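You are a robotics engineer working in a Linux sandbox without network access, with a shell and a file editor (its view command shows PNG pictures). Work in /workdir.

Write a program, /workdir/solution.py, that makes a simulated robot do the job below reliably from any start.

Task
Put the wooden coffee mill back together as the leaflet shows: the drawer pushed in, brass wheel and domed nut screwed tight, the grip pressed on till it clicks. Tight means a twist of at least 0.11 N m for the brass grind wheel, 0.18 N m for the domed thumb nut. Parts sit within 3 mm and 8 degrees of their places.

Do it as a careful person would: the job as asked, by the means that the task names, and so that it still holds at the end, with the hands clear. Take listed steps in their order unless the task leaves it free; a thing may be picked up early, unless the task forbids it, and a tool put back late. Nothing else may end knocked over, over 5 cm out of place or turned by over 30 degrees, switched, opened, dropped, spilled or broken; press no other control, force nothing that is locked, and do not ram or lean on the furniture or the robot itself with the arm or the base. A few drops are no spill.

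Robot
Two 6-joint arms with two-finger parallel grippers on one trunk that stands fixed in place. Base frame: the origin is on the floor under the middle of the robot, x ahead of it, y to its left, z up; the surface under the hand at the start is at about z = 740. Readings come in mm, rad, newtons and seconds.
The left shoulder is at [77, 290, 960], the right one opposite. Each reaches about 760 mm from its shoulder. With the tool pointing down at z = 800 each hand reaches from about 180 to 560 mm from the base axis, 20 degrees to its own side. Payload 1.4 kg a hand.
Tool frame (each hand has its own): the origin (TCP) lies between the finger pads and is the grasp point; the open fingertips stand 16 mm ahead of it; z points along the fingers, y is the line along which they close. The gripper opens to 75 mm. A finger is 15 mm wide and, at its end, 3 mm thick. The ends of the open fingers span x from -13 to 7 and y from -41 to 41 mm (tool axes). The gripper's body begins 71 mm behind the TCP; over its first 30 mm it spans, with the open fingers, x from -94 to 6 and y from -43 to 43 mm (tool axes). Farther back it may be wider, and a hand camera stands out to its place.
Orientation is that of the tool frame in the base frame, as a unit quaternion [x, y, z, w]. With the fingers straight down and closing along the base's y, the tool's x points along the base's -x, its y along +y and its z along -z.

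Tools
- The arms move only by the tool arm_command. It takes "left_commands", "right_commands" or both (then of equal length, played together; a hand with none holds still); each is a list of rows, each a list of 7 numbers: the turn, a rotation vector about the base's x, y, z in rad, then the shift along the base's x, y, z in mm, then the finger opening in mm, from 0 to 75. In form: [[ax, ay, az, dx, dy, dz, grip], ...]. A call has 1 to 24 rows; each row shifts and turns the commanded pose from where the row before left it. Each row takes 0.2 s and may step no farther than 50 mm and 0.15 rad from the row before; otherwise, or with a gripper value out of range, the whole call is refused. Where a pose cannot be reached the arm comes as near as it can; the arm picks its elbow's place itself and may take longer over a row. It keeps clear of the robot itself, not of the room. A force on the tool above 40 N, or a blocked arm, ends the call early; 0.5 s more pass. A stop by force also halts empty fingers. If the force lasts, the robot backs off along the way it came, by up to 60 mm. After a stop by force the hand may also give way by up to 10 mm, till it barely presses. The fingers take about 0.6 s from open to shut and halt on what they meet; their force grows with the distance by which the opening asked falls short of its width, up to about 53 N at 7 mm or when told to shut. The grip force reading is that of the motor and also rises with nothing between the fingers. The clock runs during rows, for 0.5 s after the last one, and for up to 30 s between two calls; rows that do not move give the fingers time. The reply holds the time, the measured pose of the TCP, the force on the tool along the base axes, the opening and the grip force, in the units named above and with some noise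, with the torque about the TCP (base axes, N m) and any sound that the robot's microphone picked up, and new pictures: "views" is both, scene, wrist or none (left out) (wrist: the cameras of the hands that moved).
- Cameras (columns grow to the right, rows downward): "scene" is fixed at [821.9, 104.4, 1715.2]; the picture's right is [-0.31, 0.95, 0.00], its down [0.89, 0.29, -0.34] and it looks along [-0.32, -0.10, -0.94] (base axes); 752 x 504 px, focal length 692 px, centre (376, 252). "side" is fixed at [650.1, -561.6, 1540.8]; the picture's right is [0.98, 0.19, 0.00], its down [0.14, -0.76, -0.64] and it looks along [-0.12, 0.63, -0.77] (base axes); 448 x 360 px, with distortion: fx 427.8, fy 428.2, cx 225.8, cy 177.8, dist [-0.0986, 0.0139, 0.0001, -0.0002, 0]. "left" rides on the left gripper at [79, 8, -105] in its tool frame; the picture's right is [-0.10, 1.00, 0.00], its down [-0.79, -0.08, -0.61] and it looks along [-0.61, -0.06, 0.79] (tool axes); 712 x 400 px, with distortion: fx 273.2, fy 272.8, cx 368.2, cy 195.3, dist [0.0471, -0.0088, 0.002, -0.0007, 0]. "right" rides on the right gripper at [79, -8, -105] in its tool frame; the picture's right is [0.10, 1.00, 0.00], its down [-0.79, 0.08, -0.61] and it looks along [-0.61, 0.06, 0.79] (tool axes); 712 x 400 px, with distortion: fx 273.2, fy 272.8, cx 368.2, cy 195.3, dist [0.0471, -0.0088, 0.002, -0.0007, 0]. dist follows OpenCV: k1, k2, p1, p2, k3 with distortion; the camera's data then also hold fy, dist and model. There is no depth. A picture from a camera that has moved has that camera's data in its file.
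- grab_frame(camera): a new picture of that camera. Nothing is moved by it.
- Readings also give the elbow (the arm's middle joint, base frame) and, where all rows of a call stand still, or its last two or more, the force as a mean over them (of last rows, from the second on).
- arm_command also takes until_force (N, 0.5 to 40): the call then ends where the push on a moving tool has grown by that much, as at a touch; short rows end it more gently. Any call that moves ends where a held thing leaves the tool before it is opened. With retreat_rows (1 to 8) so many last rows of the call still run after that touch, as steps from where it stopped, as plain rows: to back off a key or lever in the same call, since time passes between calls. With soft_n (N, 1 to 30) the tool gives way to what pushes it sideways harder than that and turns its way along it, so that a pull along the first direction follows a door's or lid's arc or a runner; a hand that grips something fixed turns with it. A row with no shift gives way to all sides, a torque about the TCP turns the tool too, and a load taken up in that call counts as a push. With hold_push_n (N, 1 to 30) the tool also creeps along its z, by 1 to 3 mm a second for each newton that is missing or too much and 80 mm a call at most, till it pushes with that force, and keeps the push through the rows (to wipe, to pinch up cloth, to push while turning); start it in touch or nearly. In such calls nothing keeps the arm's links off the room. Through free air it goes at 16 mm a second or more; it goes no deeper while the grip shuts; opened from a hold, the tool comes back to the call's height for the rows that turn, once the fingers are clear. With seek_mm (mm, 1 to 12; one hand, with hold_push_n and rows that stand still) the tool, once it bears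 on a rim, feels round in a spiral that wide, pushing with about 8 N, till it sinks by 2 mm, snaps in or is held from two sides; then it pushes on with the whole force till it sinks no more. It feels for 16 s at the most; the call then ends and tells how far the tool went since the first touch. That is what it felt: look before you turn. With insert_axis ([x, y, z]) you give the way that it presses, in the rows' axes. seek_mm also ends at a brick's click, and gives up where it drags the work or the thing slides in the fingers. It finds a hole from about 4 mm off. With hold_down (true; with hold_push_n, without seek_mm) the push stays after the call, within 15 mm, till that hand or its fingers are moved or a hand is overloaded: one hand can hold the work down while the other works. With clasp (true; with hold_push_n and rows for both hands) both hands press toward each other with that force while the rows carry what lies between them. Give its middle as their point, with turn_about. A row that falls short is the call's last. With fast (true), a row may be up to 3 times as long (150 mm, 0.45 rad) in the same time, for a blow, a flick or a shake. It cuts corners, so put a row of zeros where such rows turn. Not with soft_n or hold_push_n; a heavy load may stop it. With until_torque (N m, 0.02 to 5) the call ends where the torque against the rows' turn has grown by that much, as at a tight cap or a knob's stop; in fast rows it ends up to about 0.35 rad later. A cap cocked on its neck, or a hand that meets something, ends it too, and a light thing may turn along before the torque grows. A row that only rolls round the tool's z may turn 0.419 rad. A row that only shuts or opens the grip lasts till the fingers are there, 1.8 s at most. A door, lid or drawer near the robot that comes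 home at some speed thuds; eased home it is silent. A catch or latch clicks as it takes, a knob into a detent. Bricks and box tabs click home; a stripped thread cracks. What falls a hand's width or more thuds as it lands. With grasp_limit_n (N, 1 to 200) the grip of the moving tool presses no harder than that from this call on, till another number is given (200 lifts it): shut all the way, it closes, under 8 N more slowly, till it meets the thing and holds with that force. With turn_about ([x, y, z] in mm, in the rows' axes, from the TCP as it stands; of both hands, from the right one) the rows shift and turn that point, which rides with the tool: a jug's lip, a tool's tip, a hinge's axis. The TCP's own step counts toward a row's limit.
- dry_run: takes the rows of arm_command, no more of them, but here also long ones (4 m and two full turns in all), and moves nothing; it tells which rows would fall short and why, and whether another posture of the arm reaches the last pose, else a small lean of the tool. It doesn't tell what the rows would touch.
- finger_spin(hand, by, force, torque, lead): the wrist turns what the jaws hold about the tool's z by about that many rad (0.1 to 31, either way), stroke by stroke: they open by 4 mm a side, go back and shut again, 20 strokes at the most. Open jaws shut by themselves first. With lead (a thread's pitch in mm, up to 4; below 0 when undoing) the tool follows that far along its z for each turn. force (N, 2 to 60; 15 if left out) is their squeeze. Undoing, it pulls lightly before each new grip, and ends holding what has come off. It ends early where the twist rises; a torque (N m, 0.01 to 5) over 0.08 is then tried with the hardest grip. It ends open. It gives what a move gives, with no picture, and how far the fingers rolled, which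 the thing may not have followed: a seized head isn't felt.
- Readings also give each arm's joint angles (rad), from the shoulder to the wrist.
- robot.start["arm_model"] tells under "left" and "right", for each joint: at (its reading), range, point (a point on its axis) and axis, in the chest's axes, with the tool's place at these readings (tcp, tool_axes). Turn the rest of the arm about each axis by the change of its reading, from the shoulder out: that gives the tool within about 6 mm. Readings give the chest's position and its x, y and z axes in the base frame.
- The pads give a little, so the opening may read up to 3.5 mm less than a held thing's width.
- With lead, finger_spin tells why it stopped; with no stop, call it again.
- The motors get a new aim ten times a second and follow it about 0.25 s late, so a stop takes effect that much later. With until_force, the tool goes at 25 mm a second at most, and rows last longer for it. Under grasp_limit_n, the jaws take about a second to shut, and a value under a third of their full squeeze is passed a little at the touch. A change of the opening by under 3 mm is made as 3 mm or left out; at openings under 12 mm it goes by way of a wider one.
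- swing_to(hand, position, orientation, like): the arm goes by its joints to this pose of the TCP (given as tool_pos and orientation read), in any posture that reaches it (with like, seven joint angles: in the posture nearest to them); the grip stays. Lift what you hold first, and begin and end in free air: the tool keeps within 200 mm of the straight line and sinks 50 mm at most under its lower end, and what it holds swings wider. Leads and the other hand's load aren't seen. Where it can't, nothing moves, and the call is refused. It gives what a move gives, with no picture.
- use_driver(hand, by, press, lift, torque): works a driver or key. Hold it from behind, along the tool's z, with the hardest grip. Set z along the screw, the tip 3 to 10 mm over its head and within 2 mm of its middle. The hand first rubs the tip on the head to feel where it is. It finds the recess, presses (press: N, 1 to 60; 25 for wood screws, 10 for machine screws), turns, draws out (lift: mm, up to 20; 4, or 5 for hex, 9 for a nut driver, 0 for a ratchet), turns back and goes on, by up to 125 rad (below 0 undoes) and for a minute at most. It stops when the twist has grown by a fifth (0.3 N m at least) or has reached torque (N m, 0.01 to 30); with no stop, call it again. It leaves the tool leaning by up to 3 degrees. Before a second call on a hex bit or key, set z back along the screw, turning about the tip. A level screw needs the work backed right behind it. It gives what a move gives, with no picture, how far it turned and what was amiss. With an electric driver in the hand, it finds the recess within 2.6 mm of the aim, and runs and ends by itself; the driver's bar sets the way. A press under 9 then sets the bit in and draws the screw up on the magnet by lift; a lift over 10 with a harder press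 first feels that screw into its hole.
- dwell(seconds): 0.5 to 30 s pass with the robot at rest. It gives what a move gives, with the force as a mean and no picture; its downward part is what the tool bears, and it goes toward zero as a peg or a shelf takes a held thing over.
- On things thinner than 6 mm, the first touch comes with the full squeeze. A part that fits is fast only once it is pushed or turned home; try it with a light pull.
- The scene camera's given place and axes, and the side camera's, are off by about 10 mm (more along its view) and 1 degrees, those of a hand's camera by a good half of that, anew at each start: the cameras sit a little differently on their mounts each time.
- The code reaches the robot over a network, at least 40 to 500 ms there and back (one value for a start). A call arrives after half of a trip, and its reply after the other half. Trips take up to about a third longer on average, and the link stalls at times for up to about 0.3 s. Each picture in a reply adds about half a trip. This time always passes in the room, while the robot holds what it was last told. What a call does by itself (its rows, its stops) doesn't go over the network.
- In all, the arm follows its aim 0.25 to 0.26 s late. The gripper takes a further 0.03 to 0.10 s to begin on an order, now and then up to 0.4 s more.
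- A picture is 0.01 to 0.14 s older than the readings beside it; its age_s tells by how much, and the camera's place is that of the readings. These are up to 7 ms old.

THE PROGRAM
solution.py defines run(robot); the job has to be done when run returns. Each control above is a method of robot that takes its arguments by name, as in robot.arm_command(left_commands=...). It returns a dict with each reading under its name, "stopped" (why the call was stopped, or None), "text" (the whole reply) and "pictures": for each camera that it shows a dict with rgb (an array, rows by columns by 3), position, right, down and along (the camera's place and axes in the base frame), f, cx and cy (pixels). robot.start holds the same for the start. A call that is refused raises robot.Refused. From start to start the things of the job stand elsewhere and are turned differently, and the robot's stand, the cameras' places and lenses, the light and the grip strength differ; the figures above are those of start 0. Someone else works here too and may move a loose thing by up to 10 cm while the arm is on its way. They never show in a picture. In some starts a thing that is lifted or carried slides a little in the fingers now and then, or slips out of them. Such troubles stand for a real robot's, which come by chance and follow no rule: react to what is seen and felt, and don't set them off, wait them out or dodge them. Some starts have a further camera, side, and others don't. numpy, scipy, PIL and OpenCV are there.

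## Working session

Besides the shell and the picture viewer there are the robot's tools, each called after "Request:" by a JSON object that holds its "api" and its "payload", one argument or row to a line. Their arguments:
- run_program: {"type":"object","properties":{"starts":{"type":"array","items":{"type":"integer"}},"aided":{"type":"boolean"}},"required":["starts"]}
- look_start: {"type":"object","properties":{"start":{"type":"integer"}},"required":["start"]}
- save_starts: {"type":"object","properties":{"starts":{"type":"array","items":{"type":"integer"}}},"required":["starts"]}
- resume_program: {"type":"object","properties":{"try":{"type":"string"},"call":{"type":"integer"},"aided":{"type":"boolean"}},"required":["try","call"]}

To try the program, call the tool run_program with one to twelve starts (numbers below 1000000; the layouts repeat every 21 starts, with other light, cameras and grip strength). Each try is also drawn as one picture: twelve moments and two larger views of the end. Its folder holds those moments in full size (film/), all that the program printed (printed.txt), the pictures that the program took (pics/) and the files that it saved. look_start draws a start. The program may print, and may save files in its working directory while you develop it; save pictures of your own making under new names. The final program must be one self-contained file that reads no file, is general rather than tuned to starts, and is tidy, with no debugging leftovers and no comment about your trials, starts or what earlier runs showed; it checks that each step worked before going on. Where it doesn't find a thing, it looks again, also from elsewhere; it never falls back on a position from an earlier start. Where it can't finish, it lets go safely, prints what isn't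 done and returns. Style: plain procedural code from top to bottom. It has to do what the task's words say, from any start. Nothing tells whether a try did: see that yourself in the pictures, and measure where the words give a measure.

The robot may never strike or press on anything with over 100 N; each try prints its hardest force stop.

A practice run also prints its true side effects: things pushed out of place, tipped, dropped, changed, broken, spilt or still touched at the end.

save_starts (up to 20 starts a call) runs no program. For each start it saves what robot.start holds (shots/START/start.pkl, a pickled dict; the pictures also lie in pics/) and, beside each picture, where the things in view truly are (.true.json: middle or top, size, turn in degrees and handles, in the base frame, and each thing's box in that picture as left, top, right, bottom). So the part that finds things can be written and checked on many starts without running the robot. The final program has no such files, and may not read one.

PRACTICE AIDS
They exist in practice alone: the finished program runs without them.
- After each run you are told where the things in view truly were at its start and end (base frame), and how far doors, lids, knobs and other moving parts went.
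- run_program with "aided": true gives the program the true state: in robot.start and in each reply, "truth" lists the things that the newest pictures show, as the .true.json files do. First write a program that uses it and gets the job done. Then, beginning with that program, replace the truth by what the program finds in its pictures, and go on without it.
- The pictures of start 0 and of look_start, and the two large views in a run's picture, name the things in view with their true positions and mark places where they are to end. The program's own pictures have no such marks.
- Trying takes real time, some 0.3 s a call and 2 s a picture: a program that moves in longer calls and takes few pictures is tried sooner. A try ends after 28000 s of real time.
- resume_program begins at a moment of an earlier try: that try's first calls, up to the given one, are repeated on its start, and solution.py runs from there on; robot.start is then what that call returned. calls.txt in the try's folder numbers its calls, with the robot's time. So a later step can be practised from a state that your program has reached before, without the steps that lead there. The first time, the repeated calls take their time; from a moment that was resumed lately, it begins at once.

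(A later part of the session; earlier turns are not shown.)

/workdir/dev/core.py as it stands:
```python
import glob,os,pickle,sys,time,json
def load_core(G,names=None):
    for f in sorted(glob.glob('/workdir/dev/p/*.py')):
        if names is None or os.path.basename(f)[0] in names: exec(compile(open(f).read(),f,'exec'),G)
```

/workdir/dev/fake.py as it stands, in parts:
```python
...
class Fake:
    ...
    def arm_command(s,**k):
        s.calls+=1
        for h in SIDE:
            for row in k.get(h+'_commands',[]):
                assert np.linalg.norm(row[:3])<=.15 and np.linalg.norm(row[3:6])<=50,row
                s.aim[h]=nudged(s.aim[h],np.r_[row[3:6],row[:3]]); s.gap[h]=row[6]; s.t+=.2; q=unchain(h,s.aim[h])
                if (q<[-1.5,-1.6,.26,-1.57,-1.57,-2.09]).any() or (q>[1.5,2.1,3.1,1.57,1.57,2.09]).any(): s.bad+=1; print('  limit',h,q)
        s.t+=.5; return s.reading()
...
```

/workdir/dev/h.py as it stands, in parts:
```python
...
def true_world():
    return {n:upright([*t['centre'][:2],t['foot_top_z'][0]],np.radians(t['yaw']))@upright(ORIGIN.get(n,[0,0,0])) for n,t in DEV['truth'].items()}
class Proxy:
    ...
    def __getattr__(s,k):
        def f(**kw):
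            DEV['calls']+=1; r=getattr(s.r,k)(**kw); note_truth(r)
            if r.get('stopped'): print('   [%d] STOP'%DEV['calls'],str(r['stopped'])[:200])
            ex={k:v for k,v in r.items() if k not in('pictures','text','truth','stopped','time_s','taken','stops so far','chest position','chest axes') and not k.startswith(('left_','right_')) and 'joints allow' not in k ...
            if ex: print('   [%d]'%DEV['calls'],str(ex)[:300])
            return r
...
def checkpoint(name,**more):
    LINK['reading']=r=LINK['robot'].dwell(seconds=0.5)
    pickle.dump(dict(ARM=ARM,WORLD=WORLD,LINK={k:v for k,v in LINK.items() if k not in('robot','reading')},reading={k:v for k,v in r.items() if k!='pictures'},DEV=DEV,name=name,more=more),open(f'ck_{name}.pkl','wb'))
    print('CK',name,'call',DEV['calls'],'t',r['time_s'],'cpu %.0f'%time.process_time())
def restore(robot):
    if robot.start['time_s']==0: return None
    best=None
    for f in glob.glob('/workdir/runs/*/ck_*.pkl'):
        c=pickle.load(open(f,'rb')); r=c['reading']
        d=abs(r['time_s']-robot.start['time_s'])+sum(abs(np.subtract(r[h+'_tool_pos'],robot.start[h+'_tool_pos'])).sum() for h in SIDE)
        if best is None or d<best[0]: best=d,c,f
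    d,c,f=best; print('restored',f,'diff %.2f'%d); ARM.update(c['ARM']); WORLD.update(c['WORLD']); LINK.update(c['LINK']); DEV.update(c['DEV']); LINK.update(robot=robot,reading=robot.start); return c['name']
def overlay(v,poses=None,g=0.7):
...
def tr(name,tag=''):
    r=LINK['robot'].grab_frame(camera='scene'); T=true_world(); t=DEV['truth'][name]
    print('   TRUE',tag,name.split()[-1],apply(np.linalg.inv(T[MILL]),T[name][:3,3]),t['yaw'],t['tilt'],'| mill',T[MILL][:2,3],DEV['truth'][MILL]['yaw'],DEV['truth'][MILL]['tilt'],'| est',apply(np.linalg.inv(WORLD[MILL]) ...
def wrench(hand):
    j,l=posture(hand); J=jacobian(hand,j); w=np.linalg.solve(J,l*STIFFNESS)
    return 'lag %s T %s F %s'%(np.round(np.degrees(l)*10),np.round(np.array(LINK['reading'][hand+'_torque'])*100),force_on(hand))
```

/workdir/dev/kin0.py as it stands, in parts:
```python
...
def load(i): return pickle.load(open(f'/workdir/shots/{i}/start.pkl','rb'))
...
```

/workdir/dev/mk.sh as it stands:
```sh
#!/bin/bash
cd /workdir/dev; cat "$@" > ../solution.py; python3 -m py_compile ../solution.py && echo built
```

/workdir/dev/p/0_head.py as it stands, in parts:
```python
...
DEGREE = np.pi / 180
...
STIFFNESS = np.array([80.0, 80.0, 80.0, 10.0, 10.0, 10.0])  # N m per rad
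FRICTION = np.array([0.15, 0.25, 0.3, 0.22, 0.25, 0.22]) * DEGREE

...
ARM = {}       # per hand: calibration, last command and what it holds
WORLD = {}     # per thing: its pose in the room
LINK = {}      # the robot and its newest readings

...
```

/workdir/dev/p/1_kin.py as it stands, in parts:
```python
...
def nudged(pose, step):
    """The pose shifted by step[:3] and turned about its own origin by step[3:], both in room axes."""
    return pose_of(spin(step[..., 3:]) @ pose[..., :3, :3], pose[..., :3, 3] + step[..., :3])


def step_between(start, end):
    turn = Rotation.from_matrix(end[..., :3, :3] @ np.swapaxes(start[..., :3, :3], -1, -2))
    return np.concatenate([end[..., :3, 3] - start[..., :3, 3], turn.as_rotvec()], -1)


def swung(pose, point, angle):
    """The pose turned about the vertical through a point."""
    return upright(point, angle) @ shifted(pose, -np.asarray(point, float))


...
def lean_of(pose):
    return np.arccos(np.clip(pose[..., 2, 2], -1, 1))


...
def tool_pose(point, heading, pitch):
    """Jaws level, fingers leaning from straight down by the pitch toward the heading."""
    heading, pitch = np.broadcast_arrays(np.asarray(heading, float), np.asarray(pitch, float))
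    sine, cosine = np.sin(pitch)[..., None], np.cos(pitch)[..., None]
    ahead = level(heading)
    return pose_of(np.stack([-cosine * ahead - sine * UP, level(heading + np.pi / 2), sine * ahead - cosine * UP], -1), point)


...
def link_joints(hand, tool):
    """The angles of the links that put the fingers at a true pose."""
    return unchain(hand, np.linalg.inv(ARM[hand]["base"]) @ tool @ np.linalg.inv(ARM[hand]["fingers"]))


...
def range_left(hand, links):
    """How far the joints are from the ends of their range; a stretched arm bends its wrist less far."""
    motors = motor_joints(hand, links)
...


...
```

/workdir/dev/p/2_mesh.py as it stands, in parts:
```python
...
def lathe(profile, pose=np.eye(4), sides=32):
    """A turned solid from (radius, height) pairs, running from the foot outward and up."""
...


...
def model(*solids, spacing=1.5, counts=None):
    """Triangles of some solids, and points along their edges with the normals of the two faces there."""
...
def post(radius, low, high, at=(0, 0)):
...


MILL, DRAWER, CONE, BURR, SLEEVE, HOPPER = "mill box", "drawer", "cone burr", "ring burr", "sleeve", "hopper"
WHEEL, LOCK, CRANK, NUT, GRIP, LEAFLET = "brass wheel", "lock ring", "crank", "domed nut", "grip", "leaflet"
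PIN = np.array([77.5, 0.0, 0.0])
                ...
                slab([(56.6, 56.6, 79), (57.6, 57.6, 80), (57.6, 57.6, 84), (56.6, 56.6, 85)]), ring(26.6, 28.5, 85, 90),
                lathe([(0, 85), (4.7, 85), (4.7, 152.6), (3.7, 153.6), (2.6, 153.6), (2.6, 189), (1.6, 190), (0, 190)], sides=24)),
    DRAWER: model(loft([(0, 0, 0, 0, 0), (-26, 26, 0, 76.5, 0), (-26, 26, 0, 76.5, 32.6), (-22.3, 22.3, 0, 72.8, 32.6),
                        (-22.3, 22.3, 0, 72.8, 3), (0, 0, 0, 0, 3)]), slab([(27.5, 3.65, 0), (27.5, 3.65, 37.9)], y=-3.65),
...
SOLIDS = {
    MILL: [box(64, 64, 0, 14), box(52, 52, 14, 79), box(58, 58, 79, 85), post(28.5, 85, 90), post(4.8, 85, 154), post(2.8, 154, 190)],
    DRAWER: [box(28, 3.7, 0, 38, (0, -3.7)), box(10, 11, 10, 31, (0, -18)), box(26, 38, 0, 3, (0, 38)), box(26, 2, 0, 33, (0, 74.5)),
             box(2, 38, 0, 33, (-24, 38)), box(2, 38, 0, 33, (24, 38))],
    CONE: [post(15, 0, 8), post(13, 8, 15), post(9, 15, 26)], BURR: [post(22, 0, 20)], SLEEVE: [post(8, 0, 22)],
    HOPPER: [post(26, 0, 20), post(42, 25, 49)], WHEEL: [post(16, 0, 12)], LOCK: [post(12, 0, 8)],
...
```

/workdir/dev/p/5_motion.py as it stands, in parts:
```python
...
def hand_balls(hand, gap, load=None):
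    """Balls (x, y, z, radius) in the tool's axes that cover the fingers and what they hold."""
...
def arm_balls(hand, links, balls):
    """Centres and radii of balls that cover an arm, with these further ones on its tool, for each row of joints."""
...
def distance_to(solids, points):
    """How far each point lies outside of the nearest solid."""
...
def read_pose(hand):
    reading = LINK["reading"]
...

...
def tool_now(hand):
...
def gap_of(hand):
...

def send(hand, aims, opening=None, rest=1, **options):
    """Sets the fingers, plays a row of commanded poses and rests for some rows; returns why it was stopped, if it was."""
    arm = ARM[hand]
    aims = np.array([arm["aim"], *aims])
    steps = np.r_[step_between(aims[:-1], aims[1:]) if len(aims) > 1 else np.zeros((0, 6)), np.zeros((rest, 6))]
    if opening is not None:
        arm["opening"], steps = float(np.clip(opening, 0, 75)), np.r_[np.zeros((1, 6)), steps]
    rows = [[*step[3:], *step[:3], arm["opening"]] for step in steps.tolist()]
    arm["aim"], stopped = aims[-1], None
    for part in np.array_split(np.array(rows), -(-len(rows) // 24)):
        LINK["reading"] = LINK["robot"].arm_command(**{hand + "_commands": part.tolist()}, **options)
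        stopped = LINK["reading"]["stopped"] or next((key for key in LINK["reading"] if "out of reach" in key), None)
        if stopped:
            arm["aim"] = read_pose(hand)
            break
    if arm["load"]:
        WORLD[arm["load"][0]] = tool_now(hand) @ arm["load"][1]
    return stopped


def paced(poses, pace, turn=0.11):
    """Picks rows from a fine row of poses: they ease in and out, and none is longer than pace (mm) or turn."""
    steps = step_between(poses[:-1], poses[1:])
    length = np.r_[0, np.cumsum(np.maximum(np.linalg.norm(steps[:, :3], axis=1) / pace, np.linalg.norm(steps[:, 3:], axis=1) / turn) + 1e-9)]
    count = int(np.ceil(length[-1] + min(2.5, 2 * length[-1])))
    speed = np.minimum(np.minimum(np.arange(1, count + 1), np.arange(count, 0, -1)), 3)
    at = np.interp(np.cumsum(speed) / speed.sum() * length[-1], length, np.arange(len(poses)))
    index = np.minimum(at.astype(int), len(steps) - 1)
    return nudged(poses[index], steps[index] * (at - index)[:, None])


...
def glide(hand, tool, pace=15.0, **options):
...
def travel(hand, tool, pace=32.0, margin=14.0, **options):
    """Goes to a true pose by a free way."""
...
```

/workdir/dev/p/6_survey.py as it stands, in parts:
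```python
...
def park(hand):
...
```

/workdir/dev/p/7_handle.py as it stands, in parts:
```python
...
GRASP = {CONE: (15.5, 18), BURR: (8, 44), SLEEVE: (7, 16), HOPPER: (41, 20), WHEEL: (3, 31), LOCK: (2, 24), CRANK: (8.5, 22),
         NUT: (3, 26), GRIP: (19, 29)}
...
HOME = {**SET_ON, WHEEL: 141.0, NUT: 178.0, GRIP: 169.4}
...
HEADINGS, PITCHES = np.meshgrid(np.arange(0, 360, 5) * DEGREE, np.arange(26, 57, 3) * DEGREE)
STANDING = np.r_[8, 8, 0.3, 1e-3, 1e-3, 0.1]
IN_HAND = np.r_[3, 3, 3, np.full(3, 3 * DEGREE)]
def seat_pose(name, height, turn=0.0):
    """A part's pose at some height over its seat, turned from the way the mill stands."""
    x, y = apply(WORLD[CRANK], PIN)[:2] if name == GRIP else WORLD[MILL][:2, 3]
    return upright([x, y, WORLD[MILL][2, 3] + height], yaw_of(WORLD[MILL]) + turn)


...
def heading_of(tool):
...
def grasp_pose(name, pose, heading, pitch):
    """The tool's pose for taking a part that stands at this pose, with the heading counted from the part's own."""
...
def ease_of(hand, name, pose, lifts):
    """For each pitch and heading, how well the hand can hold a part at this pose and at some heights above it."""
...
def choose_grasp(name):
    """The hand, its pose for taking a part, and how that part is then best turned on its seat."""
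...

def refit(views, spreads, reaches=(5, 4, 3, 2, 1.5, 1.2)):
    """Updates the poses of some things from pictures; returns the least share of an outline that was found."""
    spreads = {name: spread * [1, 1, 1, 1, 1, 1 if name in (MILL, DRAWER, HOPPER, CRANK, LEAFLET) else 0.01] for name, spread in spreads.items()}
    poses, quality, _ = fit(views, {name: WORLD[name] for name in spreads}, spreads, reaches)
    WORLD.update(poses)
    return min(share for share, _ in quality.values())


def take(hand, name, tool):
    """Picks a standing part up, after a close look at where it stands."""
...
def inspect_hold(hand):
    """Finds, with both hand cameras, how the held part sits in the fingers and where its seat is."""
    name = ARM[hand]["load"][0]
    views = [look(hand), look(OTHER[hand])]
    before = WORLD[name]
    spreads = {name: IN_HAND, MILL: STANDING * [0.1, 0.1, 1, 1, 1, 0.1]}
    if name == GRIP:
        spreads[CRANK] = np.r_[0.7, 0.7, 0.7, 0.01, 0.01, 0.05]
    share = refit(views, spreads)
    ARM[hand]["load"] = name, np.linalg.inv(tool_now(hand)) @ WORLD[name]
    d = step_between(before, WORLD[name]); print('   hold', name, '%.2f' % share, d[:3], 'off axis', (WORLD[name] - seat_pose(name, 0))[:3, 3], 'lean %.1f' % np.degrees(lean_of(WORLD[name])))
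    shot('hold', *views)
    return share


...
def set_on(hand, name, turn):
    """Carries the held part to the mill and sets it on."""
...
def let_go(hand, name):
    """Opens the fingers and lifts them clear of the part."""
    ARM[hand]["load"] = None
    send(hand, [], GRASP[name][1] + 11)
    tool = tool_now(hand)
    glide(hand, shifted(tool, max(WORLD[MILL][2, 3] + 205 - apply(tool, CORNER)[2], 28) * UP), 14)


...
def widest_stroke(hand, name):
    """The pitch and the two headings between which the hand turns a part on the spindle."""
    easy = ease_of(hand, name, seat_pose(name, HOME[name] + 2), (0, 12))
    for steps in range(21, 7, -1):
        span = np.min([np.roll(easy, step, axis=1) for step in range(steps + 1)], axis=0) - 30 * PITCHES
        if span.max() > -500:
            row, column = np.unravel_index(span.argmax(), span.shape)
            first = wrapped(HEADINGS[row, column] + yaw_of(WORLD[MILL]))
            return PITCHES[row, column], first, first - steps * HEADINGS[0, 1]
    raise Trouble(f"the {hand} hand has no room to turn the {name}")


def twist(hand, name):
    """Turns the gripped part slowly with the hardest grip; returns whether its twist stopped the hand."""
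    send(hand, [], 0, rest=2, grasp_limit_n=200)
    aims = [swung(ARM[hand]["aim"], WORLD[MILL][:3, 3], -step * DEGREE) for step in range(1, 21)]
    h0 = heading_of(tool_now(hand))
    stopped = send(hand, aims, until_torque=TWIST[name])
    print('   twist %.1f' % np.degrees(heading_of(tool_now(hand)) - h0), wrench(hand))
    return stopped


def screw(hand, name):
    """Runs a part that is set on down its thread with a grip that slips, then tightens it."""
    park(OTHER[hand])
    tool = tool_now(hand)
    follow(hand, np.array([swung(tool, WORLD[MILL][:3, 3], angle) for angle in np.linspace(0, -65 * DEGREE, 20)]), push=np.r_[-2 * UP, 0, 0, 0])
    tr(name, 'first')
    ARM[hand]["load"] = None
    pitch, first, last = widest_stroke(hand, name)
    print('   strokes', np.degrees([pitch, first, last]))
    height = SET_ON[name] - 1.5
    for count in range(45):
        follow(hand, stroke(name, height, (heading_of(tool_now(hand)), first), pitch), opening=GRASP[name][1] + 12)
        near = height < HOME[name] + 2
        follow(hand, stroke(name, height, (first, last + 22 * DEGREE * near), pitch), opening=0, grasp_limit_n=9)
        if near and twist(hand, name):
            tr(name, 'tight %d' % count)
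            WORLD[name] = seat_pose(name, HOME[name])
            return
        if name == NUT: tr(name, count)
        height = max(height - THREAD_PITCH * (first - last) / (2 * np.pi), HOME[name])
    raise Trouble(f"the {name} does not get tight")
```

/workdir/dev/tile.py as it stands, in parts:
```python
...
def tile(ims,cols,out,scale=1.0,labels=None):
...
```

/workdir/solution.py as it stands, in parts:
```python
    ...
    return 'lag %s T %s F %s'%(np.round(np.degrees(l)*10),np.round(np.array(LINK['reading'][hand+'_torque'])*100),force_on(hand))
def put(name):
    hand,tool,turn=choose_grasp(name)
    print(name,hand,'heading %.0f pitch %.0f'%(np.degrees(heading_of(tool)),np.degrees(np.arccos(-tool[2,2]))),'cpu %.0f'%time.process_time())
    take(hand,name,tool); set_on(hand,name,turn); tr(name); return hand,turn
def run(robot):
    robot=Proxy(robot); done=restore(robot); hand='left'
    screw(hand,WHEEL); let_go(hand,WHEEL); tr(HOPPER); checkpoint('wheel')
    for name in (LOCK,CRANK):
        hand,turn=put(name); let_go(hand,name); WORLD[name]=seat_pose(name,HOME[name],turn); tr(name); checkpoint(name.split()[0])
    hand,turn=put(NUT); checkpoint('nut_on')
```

```bash
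cd /workdir; sed -i "s/and 'stopped in' not in k}/and 'stopped in' not in k and 'hardest press' not in k}/" dev/h.py; sed -E "s/ +\[[0-9]+\] \{'hardest press[^}]*\}//g" runs/024_start1/printed.txt | grep -v '^ *$' | cut -c1-210 | sed -n 7,34p
```

```text
   twist -20.0 lag [  2.  20. -13.  -4.  12.   0.] T [ 0. -6.  1.] F [-5.3  0.9 -1.7]
   twist -19.7 lag [  2.  20. -13.  -4.  13.   2.] T [-2. -2. -1.] F [-1.4  0.   0.7]
   twist -19.9 lag [  1.  31. -34.  12.  16.   2.] T [-2. -2. -3.] F [-1.7  0.6  0.8]
   twist -19.6 lag [  5.  29. -44.   5.  15.   5.] T [-2.  1.  2.] F [ 1.3 -1.   0. ]
   twist -19.6 lag [ -9.  33. -52.  10. -25.   3.] T [1. 3. 5.] F [0.  2.3 0.2]
   twist -19.6 lag [ -7.  34. -53.  22. -14.   4.] T [-2. -7.  4.] F [0.8 2.  1.1]
   twist -19.4 lag [ -8.  38. -64.  30. -17.   7.] T [-4.  9.  6.] F [0.1 1.4 0.3]
   twist -19.9 lag [-11.  42. -68.  23. -21.   2.] T [1. 7. 5.] F [ 0.2  2.3 -0.7]
   twist -19.7 lag [  2.  43. -68.  19.  13.   4.] T [0. 4. 5.] F [ 1.4 -1.7  1.8]
   [343] STOP stopped in row 9 (left hand): the held thing left the tool; the commanded pose is now the measured one
   twist -19.7 lag [ 2.  1.  2. -6. -2.  3.] T [ 1. -6.  0.] F [-0.9  0.8 -0.7]
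   twist -19.8 lag [ -2.   7. -12.   1. -13.   2.] T [2. 4. 6.] F [-0.1  0.4  0. ]
   twist -19.8 lag [ -2.   9. -16.   3. -16.   2.] T [ 0. 20. -3.] F [-0.5 -0.1  0.3]
   twist -19.7 lag [ -4.  15. -31.  15. -12.   4.] T [3. 1. 5.] F [-0.1  1.3 -0.6]
   twist -19.8 lag [ -4.  20. -36.  18. -13.   3.] T [ 6. -2.  5.] F [-0.9  1.  -0.1]
   twist -19.5 lag [ -3.  20. -40.  20. -18.   5.] T [-10.  14.   4.] F [ 0.   0.8 -0.1]
   twist -19.7 lag [ -5.  28. -57.  32. -13.   4.] T [ 3. 34.  4.] F [-0.2  0.6  0.1]
   twist -19.6 lag [ -4.  31. -61.  34. -18.   4.] T [ 1. 10.  3.] F [ 0.5 -0.5  0.2]
   twist -19.4 lag [ -4.  34. -67.  41. -15.   6.] T [ 2. 27.  2.] F [ 1.4 -0.3  0. ]
   [381] STOP stopped in row 13 (left hand): the torque grew by the amount asked; the commanded pose is now the measured one
   twist -11.2 lag [0. 0. 0. 0. 0. 0.] T [ 2. -9.  3.] F [-0.2 -0.2  0.3]
   TRUE tight 33 wheel [  0.   0. 141.] 131.0 0 | mill [526. -11.] 90.0 0 | est [  5.9  -1.  151.4]
   TRUE  hopper [ 1.  1. 91.] 90.0 0 | mill [526. -11.] 90.0 0 | est [-0.8 -0.2 91.2]
CK wheel call 386 t 981.6 cpu 1
lock ring left heading -41 pitch 41 cpu 1
   shut [-0.2 -0.4  0.4] 0.0
   hold lock ring 0.57 [ 1.3  0.2 -0.6] off axis [  0.8  -0.1 198.2] lean 1.3
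    192 [-1.7 -1.  -0.4]
```

View /workdir/runs/024_start1/film.png

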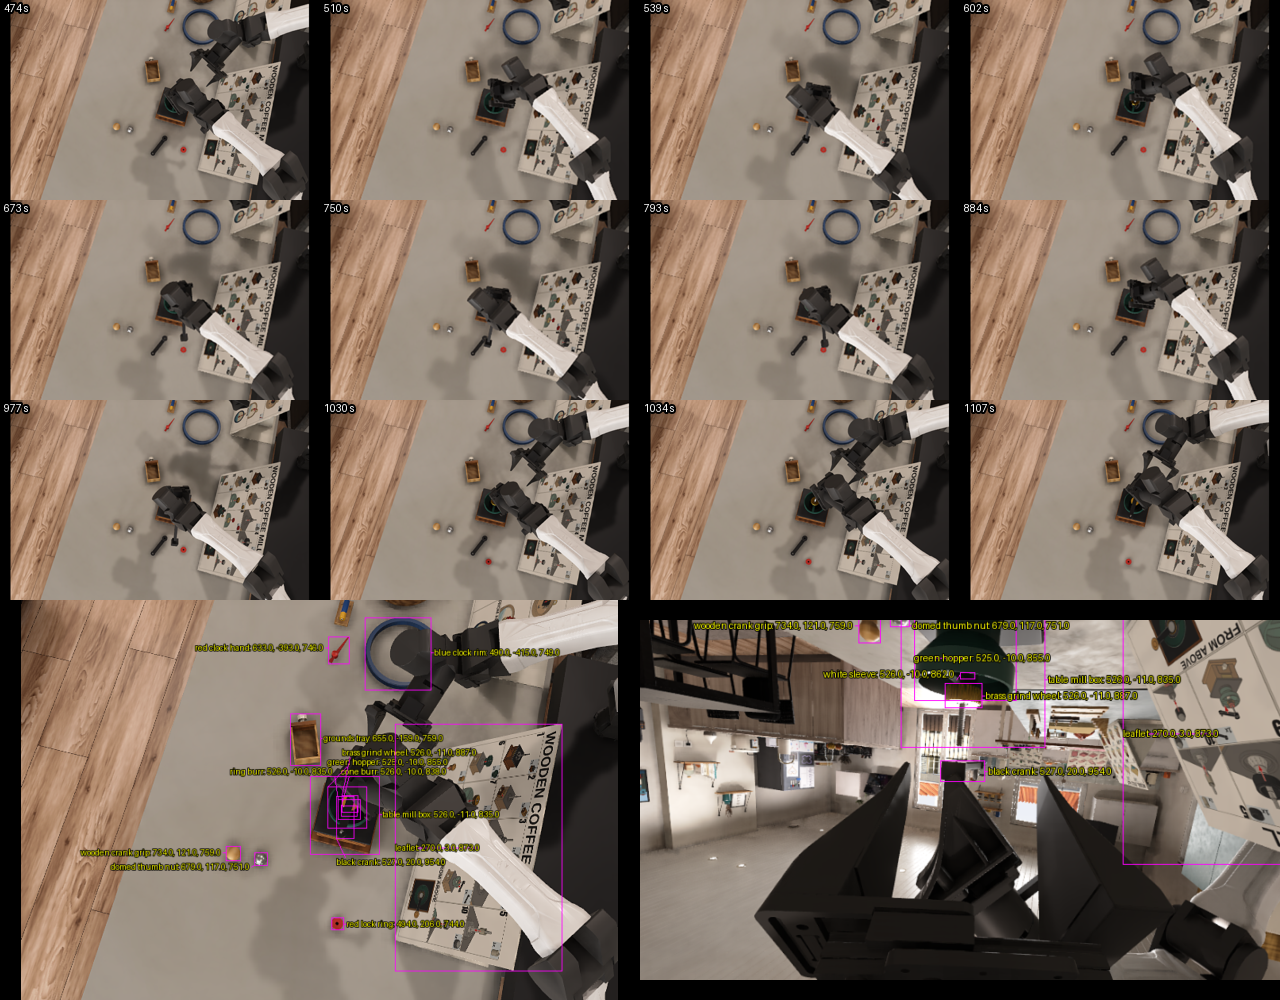

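```bash
cd /workdir/dev; cat > e13.py <<'EOF'
def lg(hand,tag):
    d=step_between(ARM[hand]['aim'],read_pose(hand)); print(tag,d[:3],np.degrees(d[3:]),wrench(hand))
def raw(rows):
    LINK['reading']=LINK['robot'].arm_command(left_commands=[[*map(float,r),75.0] for r in rows])
def sync(hand,A):
    LINK['reading']=LINK['robot'].swing_to(hand=hand,position=A[:3,3].tolist(),orientation=Rotation.from_matrix(A[:3,:3]).as_quat().tolist()); ARM[hand]['aim']=A
def run(robot):
    robot=Proxy(robot); done=restore(robot); hand='left'
    P=lambda h:tool_pose([500,0,965],h*DEGREE,38*DEGREE)
    travel(hand,P(10)); lg(hand,'start'); A=ARM[hand]['aim']
    sync(hand,A); lg(hand,'sync')
    for k in range(8): raw([[0,0,-0.0004,0,0,0]]*24)
    lg(hand,'A expect -4.4 z'); sync(hand,A); lg(hand,'sync')
    for k in range(8): raw([[0,0,0,0,0.04,0]]*24)
    lg(hand,'B expect 7.7 y'); sync(hand,A); lg(hand,'sync')
    for k in range(6):
        raw([[0,0,-0.1,0,0,0]]*15); raw([[0,0,0.1,0,0,0]]*15); lg(hand,'C')
    sync(hand,A); lg(hand,'sync')
    for k in range(6):
        glide(hand,P(-76)); glide(hand,P(10)); lg(hand,'D')
EOF
./mk.sh p/*.py h.py e13.py
cat > t9.py <<'EOF'
from lay import *
c=pickle.load(open('/workdir/runs/019_start1/ck_wheel_on.pkl','rb')); ARM.update(c['ARM']); WORLD.update(c['WORLD']); LINK['reading']=c['reading']
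T=tool_now('left')
for a in range(40,70,5):
    t=swung(T,WORLD[MILL][:3,3],-a*DEGREE); l=link_joints('left',t)[None]; cs,r=arm_balls('left',l,hand_balls('left',40))
    d=distance_to([(WORLD[LEAFLET]@p,h,q) for p,h,q in SOLIDS[LEAFLET]],cs[0])-r
    print(a,np.degrees(heading_of(t)).round(),l.round(2)*100,d.min().round(1),d.argmin()-len(r),cs[0,d.argmin()],range_left('left',l))
EOF
python3 t9.py
```

```text
built
40 -73.0 [[-49.  80. 112.  66. -50.  62.]] 51.5 -21 [ 159.6  246.2 1053.9] [0.6]
45 -78.0 [[-48.  84. 104.  74. -55.  71.]] 46.2 -21 [ 163.5  245.5 1050. ] [0.6]
50 -83.0 [[-47.  89.  95.  84. -59.  81.]] 38.8 -20 [ 185.9  235.  1062. ] [0.5]
55 -88.0 [[-47.  95.  82.  96. -63.  92.]] 28.8 -20 [ 192.   233.2 1054. ] [0.3]
60 -93.0 [[-46. 104.  65. 111. -67. 103.]] 15.1 -20 [ 199.5  230.7 1042.3] [0.2]
65 -98.0 [[-46. 125.  24. 139. -70. 114.]] -13.5 -20 [ 212.3  225.6 1013.2] [-0.2]
```

Request:
{"api": "resume_program", "payload": {
  "try": "010_start1",
  "call": 76,
  "aided": true
}}

```text
start 1: the program ran to its end; ended at 336 s after 45 calls; force stops 0; side effects: none; picture: runs/025_start1/film.png
truly, at the start (base frame, mm): table mill box middle [524.0, -15.0, 835.0], turned 87.0 degrees; cone burr middle [518.0, -150.0, 753.0], turned 118.0 degrees; ring burr middle [438.0, -157.0, 750.0], turned 74.0 degrees; white sleeve middle [528.0, -219.0, 751.0], turned 88.0 degrees; green hopper middle [437.0, -252.0, 764.0], turned 90.0 degrees; red lock ring middle [446.0, 145.0, 744.0], turned 80.0 degrees; black crank middle [547.0, 153.0, 751.0], turned 66.0 degrees; grounds tray middle [655.0, -159.0, 759.0], turned 21.0 degrees; brass grind wheel middle [458.0, 93.0, 746.0], turned 105.0 degrees; domed thumb nut middle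 [679.0, 117.0, 751.0], turned 68.0 degrees; wooden crank grip middle [734.0, 121.0, 759.0], turned 99.0 degrees; leaflet middle [261.0, -620.0, 873.0], turned 90.0 degrees; blue clock rim middle [490.0, -415.0, 749.0], turned 90.0 degrees; deck board middle [380.0, 730.0, 747.0], turned 180.0 degrees; tide clock case middle [515.0, -620.0, 760.0], turned 90.0 degrees
truly, at the end (base frame, mm): table mill box middle [524.0, -15.0, 835.0], turned 87.0 degrees; cone burr middle [518.0, -150.0, 753.0], turned 118.0 degrees; ring burr middle [438.0, -157.0, 750.0], turned 74.0 degrees; white sleeve middle [528.0, -219.0, 751.0], turned 88.0 degrees; green hopper middle [437.0, -252.0, 764.0], turned 90.0 degrees; red lock ring middle [446.0, 145.0, 744.0], turned 80.0 degrees; black crank middle [547.0, 153.0, 751.0], turned 66.0 degrees; grounds tray middle [655.0, -159.0, 759.0], turned 21.0 degrees; brass grind wheel middle [458.0, 93.0, 746.0], turned 105.0 degrees; domed thumb nut middle [679.0, 117.0, 751.0], turned 68.0 degrees; wooden crank grip middle [734.0, 121.0, 759.0], turned 99.0 degrees; leaflet middle [269.0, 2.0, 873.0], turned 88.0 degrees; blue clock rim middle [490.0, -415.0, 749.0], turned 90.0 degrees; leaflet middle [261.0, -620.0, 873.0], turned 90.0 degrees; red clock hand middle [633.0, -393.0, 746.0], turned 160.0 degrees; tide clock case middle [515.0, -620.0, 760.0], turned 90.0 degrees
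restored /workdir/runs/010_start1/ck_cal.pkl diff 0.80
start [-1.1  1.3  0.9] [-0.2  0.2 -0.1] lag [-1.  6. -8.  2.  3. -1.] T [1. 1. 2.] F [1.8 0.1 0.4]
sync [-0.1  0.5  1.9] [-0.3  0.  -0. ] lag [-1.  3. -1. -0.  3. -0.] T [ 0. -2.  2.] F [-0.8 -0.2 -0.5]
A expect -4.4 z [-0.4 -0.2 -2.8] [ 0.2  0.2 -3.7] lag [ -3.  18. -38.  36.  19. -40.] T [ 1. -2.  2.] F [ 0.5 -0.7 -0.2]
sync [0.2 0.5 0.1] [-0.1 -0.2 -0.3] lag [ -1.   6. -10.   9.   2.  -4.] T [-2.  4.  0.] F [ 1.3 -1.4  0. ]
B expect 7.7 y [-0.  -0.1  1.7] [-0.3 -0.3  0.1] lag [ 0.  4. -4.  4. -1.  1.] T [-1.  1. -4.] F [-0.4  0.4 -0.1]
sync [-0.  -0.1  1.7] [-0.3 -0.3  0.1] lag [ 0.  4. -4.  4. -1.  1.] T [0. 4. 0.] F [ 0.  -0.3  0. ]
C [0.5 0.7 1.2] [ 0.1 -0.2 -0.1] lag [-1.  2. -1.  2. -1. -3.] T [-2.  3. -3.] F [-2.1  2.3 -1.9]
C [-0.9  0.8  1.4] [-0.3 -0.3 -0.1] lag [ -0.  10. -16.  11.   1.  -2.] T [ 0.  0. -4.] F [-0.3  1.5 -0.5]
C [ 0.2 -0.3  1.8] [-0.2 -0.  -0.1] lag [-0.  0.  3. -2.  2. -1.] T [ 1.  7. -4.] F [ 2.3 -2.4  1. ]
C [-0.3  0.8  2.3] [ 0.  -0.1 -0. ] lag [-0.  2.  1. -3. -0. -1.] T [ 1. -2. -4.] F [-0.9  1.  -0.7]
C [-0.5  1.1  1.3] [-0.1 -0.   0. ] lag [-1.  5. -5.  2.  1. -0.] T [-1.  2.  0.] F [-2.7  2.7 -1.2]
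C [0.4 1.  1.8] [-0.2 -0.2 -0. ] lag [-1.  5. -5.  4.  1. -1.] T [-2.  3. -2.] F [-1.3  1.4 -1. ]
sync [-0.   0.3  2.1] [-0.2 -0.2 -0.1] lag [-0.  4. -3.  2.  1. -1.] T [-1.  3. -2.] F [-0.1 -0.3  0.6]
D [-0.3  0.7  2.2] [ 0.1 -0.2 -0.3] lag [ 0.  5. -5.  3. -0. -4.] T [-1. -1. -2.] F [-0.3  0.6 -1. ]
D [0.4 0.7 0.8] [ 0.  -0.1 -0.3] lag [-1.  3. -4.  3.  1. -4.] T [-6. -1. -1.] F [-0.5  1.2 -0.5]
D [0.1 0.2 2. ] [-0.2 -0.1  0. ] lag [-0.  2.  0. -0.  0. -0.] T [-3.  4. -1.] F [-0.8  0.8  0. ]
D [ 0.9 -0.6  1.1] [-0.4 -0.3 -0.3] lag [-1.  4. -6.  8.  3. -3.] T [ 2. -1. -2.] F [0.6 0.3 0.1]
D [0.4 0.4 0.4] [ 0.1 -0.2 -0.1] lag [ 0.  2. -3.  4. -2. -3.] T [ 0.  0. -2.] F [0.8 0.1 0.4]
D [ 0.5 -0.7  0.2] [-0.3 -0.2 -0.2] lag [-0.  3. -5.  6.  2. -1.] T [-3. -2.  1.] F [-0.7 -0.2 -1. ]
```

```bash
cd /workdir/dev; python3 - <<'EOF'
s=open('e13.py').read()
s=s[:s.index("    for k in range(8): raw([[0,0,-0.0004")]+'''    for k in range(6): raw([[0,0,0,0,0.06,0]]*24)
    lg(hand,'B expect 8.6 y'); sync(hand,A)
    for k in range(6): raw([[0,0,0,0,0.14,0]]*24)
    lg(hand,'B expect 20.2 y'); sync(hand,A)
    for k in range(6): raw([[0,0,0,0,0.44,0]]*12)
    lg(hand,'B expect 31.7 y'); sync(hand,A)
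    for k in range(20): raw([[0,0,0,0,0.5,0]])
    lg(hand,'B expect 10 y'); sync(hand,A)
    for k in range(20): raw([[0,0,-0.005,0,0,0]])
    lg(hand,'A expect -5.7 z'); sync(hand,A)
    P=lambda h:tool_pose([524,-15,950],h*DEGREE,38*DEGREE)
    glide(hand,P(15))
    for k in range(8):
        glide(hand,P(-82),opening=30); glide(hand,P(15),opening=45); lg(hand,'D')
'''
open('e13.py','w').write(s)
EOF
./mk.sh p/*.py h.py e13.py
```

```text
built
```

Request:
{"api": "resume_program", "payload": {
  "try": "010_start1",
  "call": 76,
  "aided": true
}}

```text
start 1: the program ran to its end; ended at 353 s after 82 calls; force stops 0; side effects: none; picture: runs/026_start1/film.png
truly, at the start (base frame, mm): table mill box middle [524.0, -15.0, 835.0], turned 87.0 degrees; cone burr middle [518.0, -150.0, 753.0], turned 118.0 degrees; ring burr middle [438.0, -157.0, 750.0], turned 74.0 degrees; white sleeve middle [528.0, -219.0, 751.0], turned 88.0 degrees; green hopper middle [437.0, -252.0, 764.0], turned 90.0 degrees; red lock ring middle [446.0, 145.0, 744.0], turned 80.0 degrees; black crank middle [547.0, 153.0, 751.0], turned 66.0 degrees; grounds tray middle [655.0, -159.0, 759.0], turned 21.0 degrees; brass grind wheel middle [458.0, 93.0, 746.0], turned 105.0 degrees; domed thumb nut middle [679.0, 117.0, 751.0], turned 68.0 degrees; wooden crank grip middle [734.0, 121.0, 759.0], turned 99.0 degrees; leaflet middle [261.0, -620.0, 873.0], turned 90.0 degrees; blue clock rim middle [490.0, -415.0, 749.0], turned 90.0 degrees; deck board middle [380.0, 730.0, 747.0], turned 180.0 degrees; tide clock case middle [515.0, -620.0, 760.0], turned 90.0 degrees
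truly, at the end (base frame, mm): table mill box middle [524.0, -15.0, 835.0], turned 87.0 degrees; cone burr middle [518.0, -150.0, 753.0], turned 118.0 degrees; ring burr middle [438.0, -157.0, 750.0], turned 74.0 degrees; white sleeve middle [528.0, -219.0, 751.0], turned 88.0 degrees; green hopper middle [437.0, -252.0, 764.0], turned 90.0 degrees; red lock ring middle [446.0, 145.0, 744.0], turned 80.0 degrees; black crank middle [547.0, 153.0, 751.0], turned 66.0 degrees; grounds tray middle [655.0, -159.0, 759.0], turned 21.0 degrees; brass grind wheel middle [458.0, 93.0, 746.0], turned 105.0 degrees; domed thumb nut middle [679.0, 117.0, 751.0], turned 68.0 degrees; wooden crank grip middle [734.0, 121.0, 759.0], turned 99.0 degrees; leaflet middle [269.0, 2.0, 873.0], turned 88.0 degrees; blue clock rim middle [490.0, -415.0, 749.0], turned 90.0 degrees; leaflet middle [261.0, -620.0, 873.0], turned 90.0 degrees; red clock hand middle [633.0, -393.0, 746.0], turned 160.0 degrees; tide clock case middle [515.0, -620.0, 760.0], turned 90.0 degrees
restored /workdir/runs/010_start1/ck_cal.pkl diff 0.80
start [-1.3  1.4  1.3] [ 0.1  0.2 -0.2] lag [-1.  4. -4. -1.  2. -3.] T [0. 0. 2.] F [ 0.9  1.  -0.1]
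sync [-0.2  0.7  1.8] [ 0.1  0.2 -0.1] lag [-1. -2.  9. -8.  1. -2.] T [ 0. -2.  2.] F [-0.6 -0.3 -0.4]
B expect 8.6 y [-0.2 13.8 -2.6] [ 0.3  0.2 -0.1] lag [-12.  30. -57.  30.   5. -13.] T [ 2. -2.  3.] F [ 1.4 -0.4  1.2]
B expect 20.2 y [-0.3 14.4 -2.6] [ 0.3  0.2 -0.1] lag [-13.  32. -60.  32.   6. -14.] T [3. 0. 2.] F [ 0.6 -0.7 -0.2]
B expect 31.7 y [-0.4 28.  -2.9] [ 0.3  0.2 -0.1] lag [ -26.   60. -109.   58.   12.  -26.] T [ 0.  0. -2.] F [ 0.4 -0.1  0.1]
B expect 10 y [-0.   8.7 -3.4] [ 0.1  0.2 -0.1] lag [ -8.  20. -41.  23.   4.  -9.] T [3. 2. 1.] F [ 0.6 -1.2  0.2]
A expect -5.7 z [-0.3 -0.4 -3.2] [ 0.3  0.1 -5.9] lag [ -4.  27. -57.  55.  29. -63.] T [4. 1. 5.] F [ 0.6 -1.   0. ]
D [-0.   0.4  0.8] [-0.1 -0.1 -0.1] lag [ -0.  19. -37.  20.   1.  -1.] T [-2. -1. -2.] F [ 0.4 -0.4  0.1]
D [0.7 0.3 0. ] [-0.3  0.1 -0.3] lag [ -2.  16. -32.  19.   5.  -3.] T [1. 0. 2.] F [-0.6 -0.5 -0.8]
D [ 1.1 -0.   1.6] [-0.4 -0.3  0. ] lag [ -1.  13. -23.  15.   1.  -0.] T [2. 0. 0.] F [-0.6  1.   0.4]
D [ 0.2 -0.2  1.4] [-0.4 -0.4 -0.2] lag [ -0.  36. -69.  40.   2.  -2.] T [2. 1. 2.] F [ 0.5 -1.1 -0.1]
D [1.1 0.4 2.4] [-0.7 -0.4 -0.1] lag [ -2.  36. -67.  40.   4.  -1.] T [ 0.  0. -2.] F [ 0.1  0.2 -0.3]
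D [ 0.1  0.5 -1.2] [-0.2 -0.1 -0.2] lag [ -1.  36. -74.  42.   2.  -3.] T [ 3.  0. -1.] F [-0.6  0.5  0.2]
D [0.3 0.2 1.7] [-0.2 -0.2  0.1] lag [ -0.  11. -19.  11.  -1.   1.] T [-3. -4. -2.] F [-2.3  1.1 -0.6]
D [-0.8  0.2 -0.5] [-0.1 -0.1 -0.1] lag [  0.  32. -66.  36.   1.  -1.] T [2. 0. 0.] F [ 0.3 -1.1 -0.1]
```

```bash
cd /workdir/dev; python3 - <<'EOF'
s=open('p/5_motion.py').read()
old=s[s.index("def send("):s.index("def paced(")]
new='''def send(hand, aims, opening=None, rest=1, **options):
    """Sets the fingers, plays a row of commanded poses and rests for some rows; returns why it was stopped, if it was."""
    arm, steps = ARM[hand], []
    if opening is not None:
        arm["opening"], steps = float(np.clip(opening, 0, 75)), [np.zeros(6)]
    for aim in aims:
        # The robot takes shifts in tenths of a millimetre.
        steps.append(np.rint(step_between(arm["aim"], aim) * ROW_GRAIN) / ROW_GRAIN)
        arm["aim"] = nudged(arm["aim"], steps[-1])
    rows = np.array([[*step[3:], *step[:3], arm["opening"]] for step in steps + [np.zeros(6)] * rest])
    for part in np.array_split(rows, -(-len(rows) // 24)):
        LINK["reading"] = LINK["robot"].arm_command(**{hand + "_commands": part.tolist()}, **options)
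        stopped = LINK["reading"]["stopped"] or next((key for key in LINK["reading"] if "out of reach" in key), None)
        if stopped:
            arm["aim"] = read_pose(hand)
            break
    if arm["load"]:
        WORLD[arm["load"][0]] = tool_now(hand) @ arm["load"][1]
    return stopped


'''
s=s.replace(old,new); open('p/5_motion.py','w').write(s)
s=open('p/0_head.py').read()
s=s.replace("FRICTION = np","ROW_GRAIN = np.repeat([10.0, 1e4], 3)\nFRICTION = np"); open('p/0_head.py','w').write(s)
EOF
cd /workdir/runs/024_start1; ls ov_* | tail -12; python3 - <<'EOF'
import glob,cv2,sys
sys.path.insert(0,'/workdir/dev')
from tile import tile
fs=sorted(glob.glob('ov_*hold*'))
tile([cv2.imread(f)[130:530,530:930][::-1,::-1] for f in fs[-2:]]+[cv2.imread(f)[130:530,530:930][::-1,::-1] for f in sorted(glob.glob('ov_*take*'))[-1:]],3,'/workdir/v/a.png',1.4)
EOF
```

```text
ov_042_hold_right.jpg
ov_043_hold_left.jpg
ov_044_hold_right.jpg
ov_045_take_left.jpg
ov_046_hold_left.jpg
ov_047_hold_right.jpg
ov_048_hold_left.jpg
ov_049_hold_right.jpg
ov_050_hold_left.jpg
ov_051_hold_right.jpg
ov_052_hold_left.jpg
ov_053_hold_right.jpg
```

View /workdir/v/a.png

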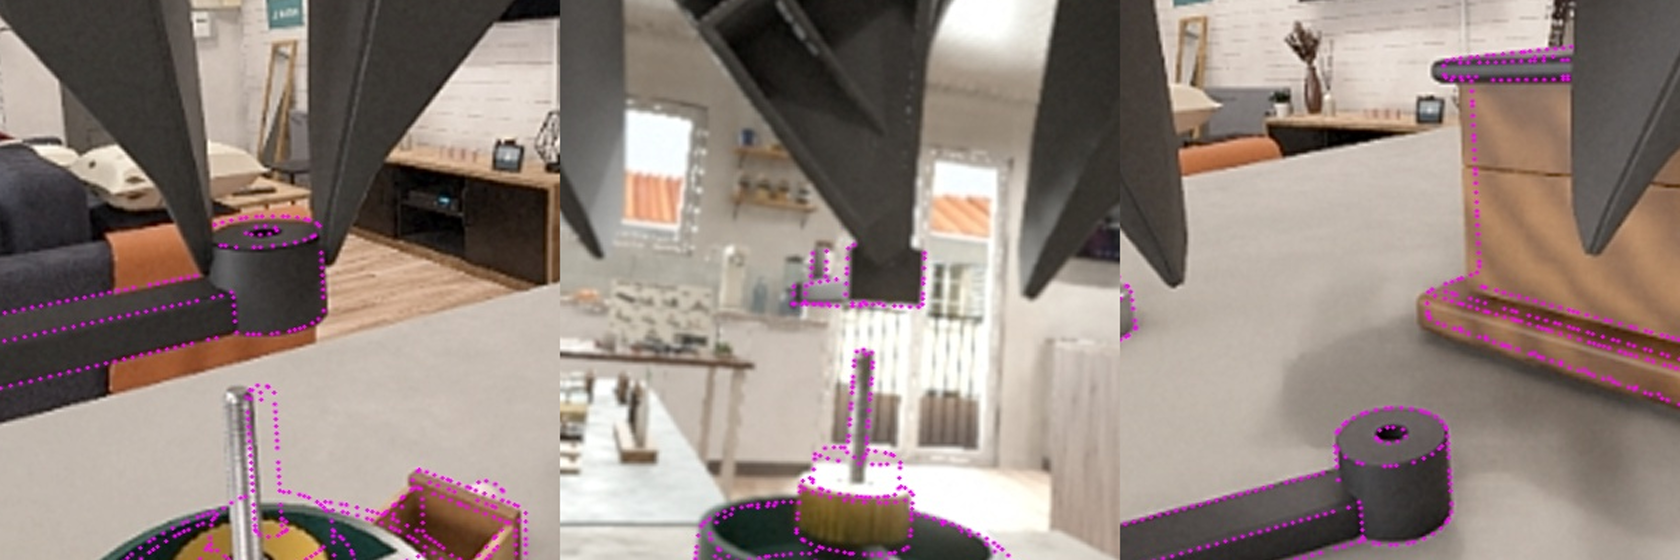

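```bash
cd /workdir/dev; python3 - <<'EOF'
s=open('p/2_mesh.py').read()
s=s.replace('''LEAFLET = "brass wheel", "lock ring", "crank", "domed nut", "grip", "leaflet"''','''LEAFLET, SPINDLE = "brass wheel", "lock ring", "crank", "domed nut", "grip", "leaflet", "spindle"''')
s=s.replace('''lathe([(0, 85), (4.7, 85), (4.7, 152.6), (3.7, 153.6), (2.6, 153.6), (2.6, 189), (1.6, 190), (0, 190)], sides=24)),
''','''lathe([(0, 85), (4.7, 85), (4.7, 152.6), (3.7, 153.6), (0, 153.6)], sides=24)),
    SPINDLE: model(lathe([(0, 153.6), (2.6, 153.6), (2.6, 189), (1.6, 190), (0, 190)], sides=24), spacing=1),
''')
s=s.replace("post(4.8, 85, 154), post(2.8, 154, 190)],\n","post(4.8, 85, 154)],\n    SPINDLE: [post(2.8, 154, 190)],\n")
open('p/2_mesh.py','w').write(s)
s=open('p/0_head.py').read()
s=s.replace('''LINK = {} ''','''MOUNTED = []   # the things that ride on the mill\nLINK = {} ''')
open('p/0_head.py','w').write(s)
s=open('p/7_handle.py').read()
s=s.replace("if name == GRIP else WORLD[MILL][:2, 3]","if name == GRIP else WORLD[SPINDLE][:2, 3]")
s=s.replace('''    WORLD.update(poses)
    return min''','''    if MILL in poses:
        move_mill(poses[MILL])
    WORLD.update(poses)
    return min''')
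s=s.replace('''def refit(''','''def move_mill(pose):
    change = pose @ np.linalg.inv(WORLD[MILL])
    for name in [MILL] + MOUNTED:
        WORLD[name] = change @ WORLD[name]


def refit(''')
s=s.replace('''    spreads = {name: IN_HAND, MILL: STANDING * [0.1, 0.1, 1, 1, 1, 0.1]}
    if name == GRIP:
        spreads[CRANK] = np.r_[0.7, 0.7, 0.7, 0.01, 0.01, 0.05]
    share = refit(views, spreads)
''','''    share = refit(views, {name: IN_HAND, (CRANK if name == GRIP else SPINDLE): STANDING * [0.2, 0.2, 1, 1, 1, 0.5]}, (7, 5, 4, 3, 2, 1.5, 1.2))
''')
s=s.replace("'lean %.1f' % np.degrees(lean_of(WORLD[name])))","'lean %.1f' % np.degrees(lean_of(WORLD[name])), 'tip', (WORLD[SPINDLE] - WORLD[MILL])[:3, 3])")
s=s.replace("swung(ARM[hand][\"aim\"], WORLD[MILL][:3, 3]","swung(ARM[hand][\"aim\"], WORLD[SPINDLE][:3, 3]").replace("swung(tool, WORLD[MILL][:3, 3]","swung(tool, WORLD[SPINDLE][:3, 3]")
s=s.replace('''    send(hand, [], GRASP[name][1] + 11)
''','''    MOUNTED.append(name)
    send(hand, [], GRASP[name][1] + 11)
''')
s=s.replace('''    easy = ease_of(hand, name, seat_pose(name, HOME[name] + 2), (0, 12))
''','''    seat = seat_pose(name, HOME[name] + 2)
    easy = ease_of(hand, name, seat, (0, 12)) - 1000 * (range_left(hand, link_joints(hand, grasp_pose(name, seat, HEADINGS, PITCHES))) < 0.2)
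''')
open('p/7_handle.py','w').write(s)
s=open('h.py').read()
s=s.replace("dict(ARM=ARM,WORLD=WORLD,","dict(ARM=ARM,WORLD=WORLD,MOUNTED=MOUNTED,")
s=s.replace("LINK.update(robot=robot,reading=robot.start); return","LINK.update(robot=robot,reading=robot.start); WORLD.setdefault(SPINDLE,WORLD[MILL]); MOUNTED[:]=c.get('MOUNTED',[SPINDLE]); return")
s+='''def put(name):
    LINK['robot'].grab_frame(camera='scene'); T=true_world()
    if np.linalg.norm((T[name]-WORLD[name])[:2,3])>6: print('MOVED',name); WORLD[name]=T[name]
    hand,tool,turn=choose_grasp(name)
    print(name,hand,'heading %.0f pitch %.0f'%(np.degrees(heading_of(tool)),np.degrees(np.arccos(-tool[2,2]))),'cpu %.0f'%time.process_time())
    take(hand,name,tool)
    if gap_of(hand)<5:
        print('EMPTY'); ARM[hand]['load']=None; park(hand); WORLD[name]=T[name]; return put(name)
    set_on(hand,name,turn); tr(name); return hand,turn
'''
open('h.py','w').write(s)
EOF
cat > e12.py <<'EOF'
def run(robot):
    robot=Proxy(robot); done=restore(robot); WORLD[HOPPER]=seat_pose(HOPPER,91)
    hand,turn=put(WHEEL)
    screw(hand,WHEEL); let_go(hand,WHEEL); tr(HOPPER); checkpoint('wheel')
    for name in (LOCK,CRANK):
        hand,turn=put(name); let_go(hand,name); WORLD[name]=seat_pose(name,HOME[name],turn); tr(name); checkpoint(name.split()[0])
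    hand,turn=put(NUT); checkpoint('nut_on')
EOF
./mk.sh p/*.py h.py e12.py
```

```text
built
```

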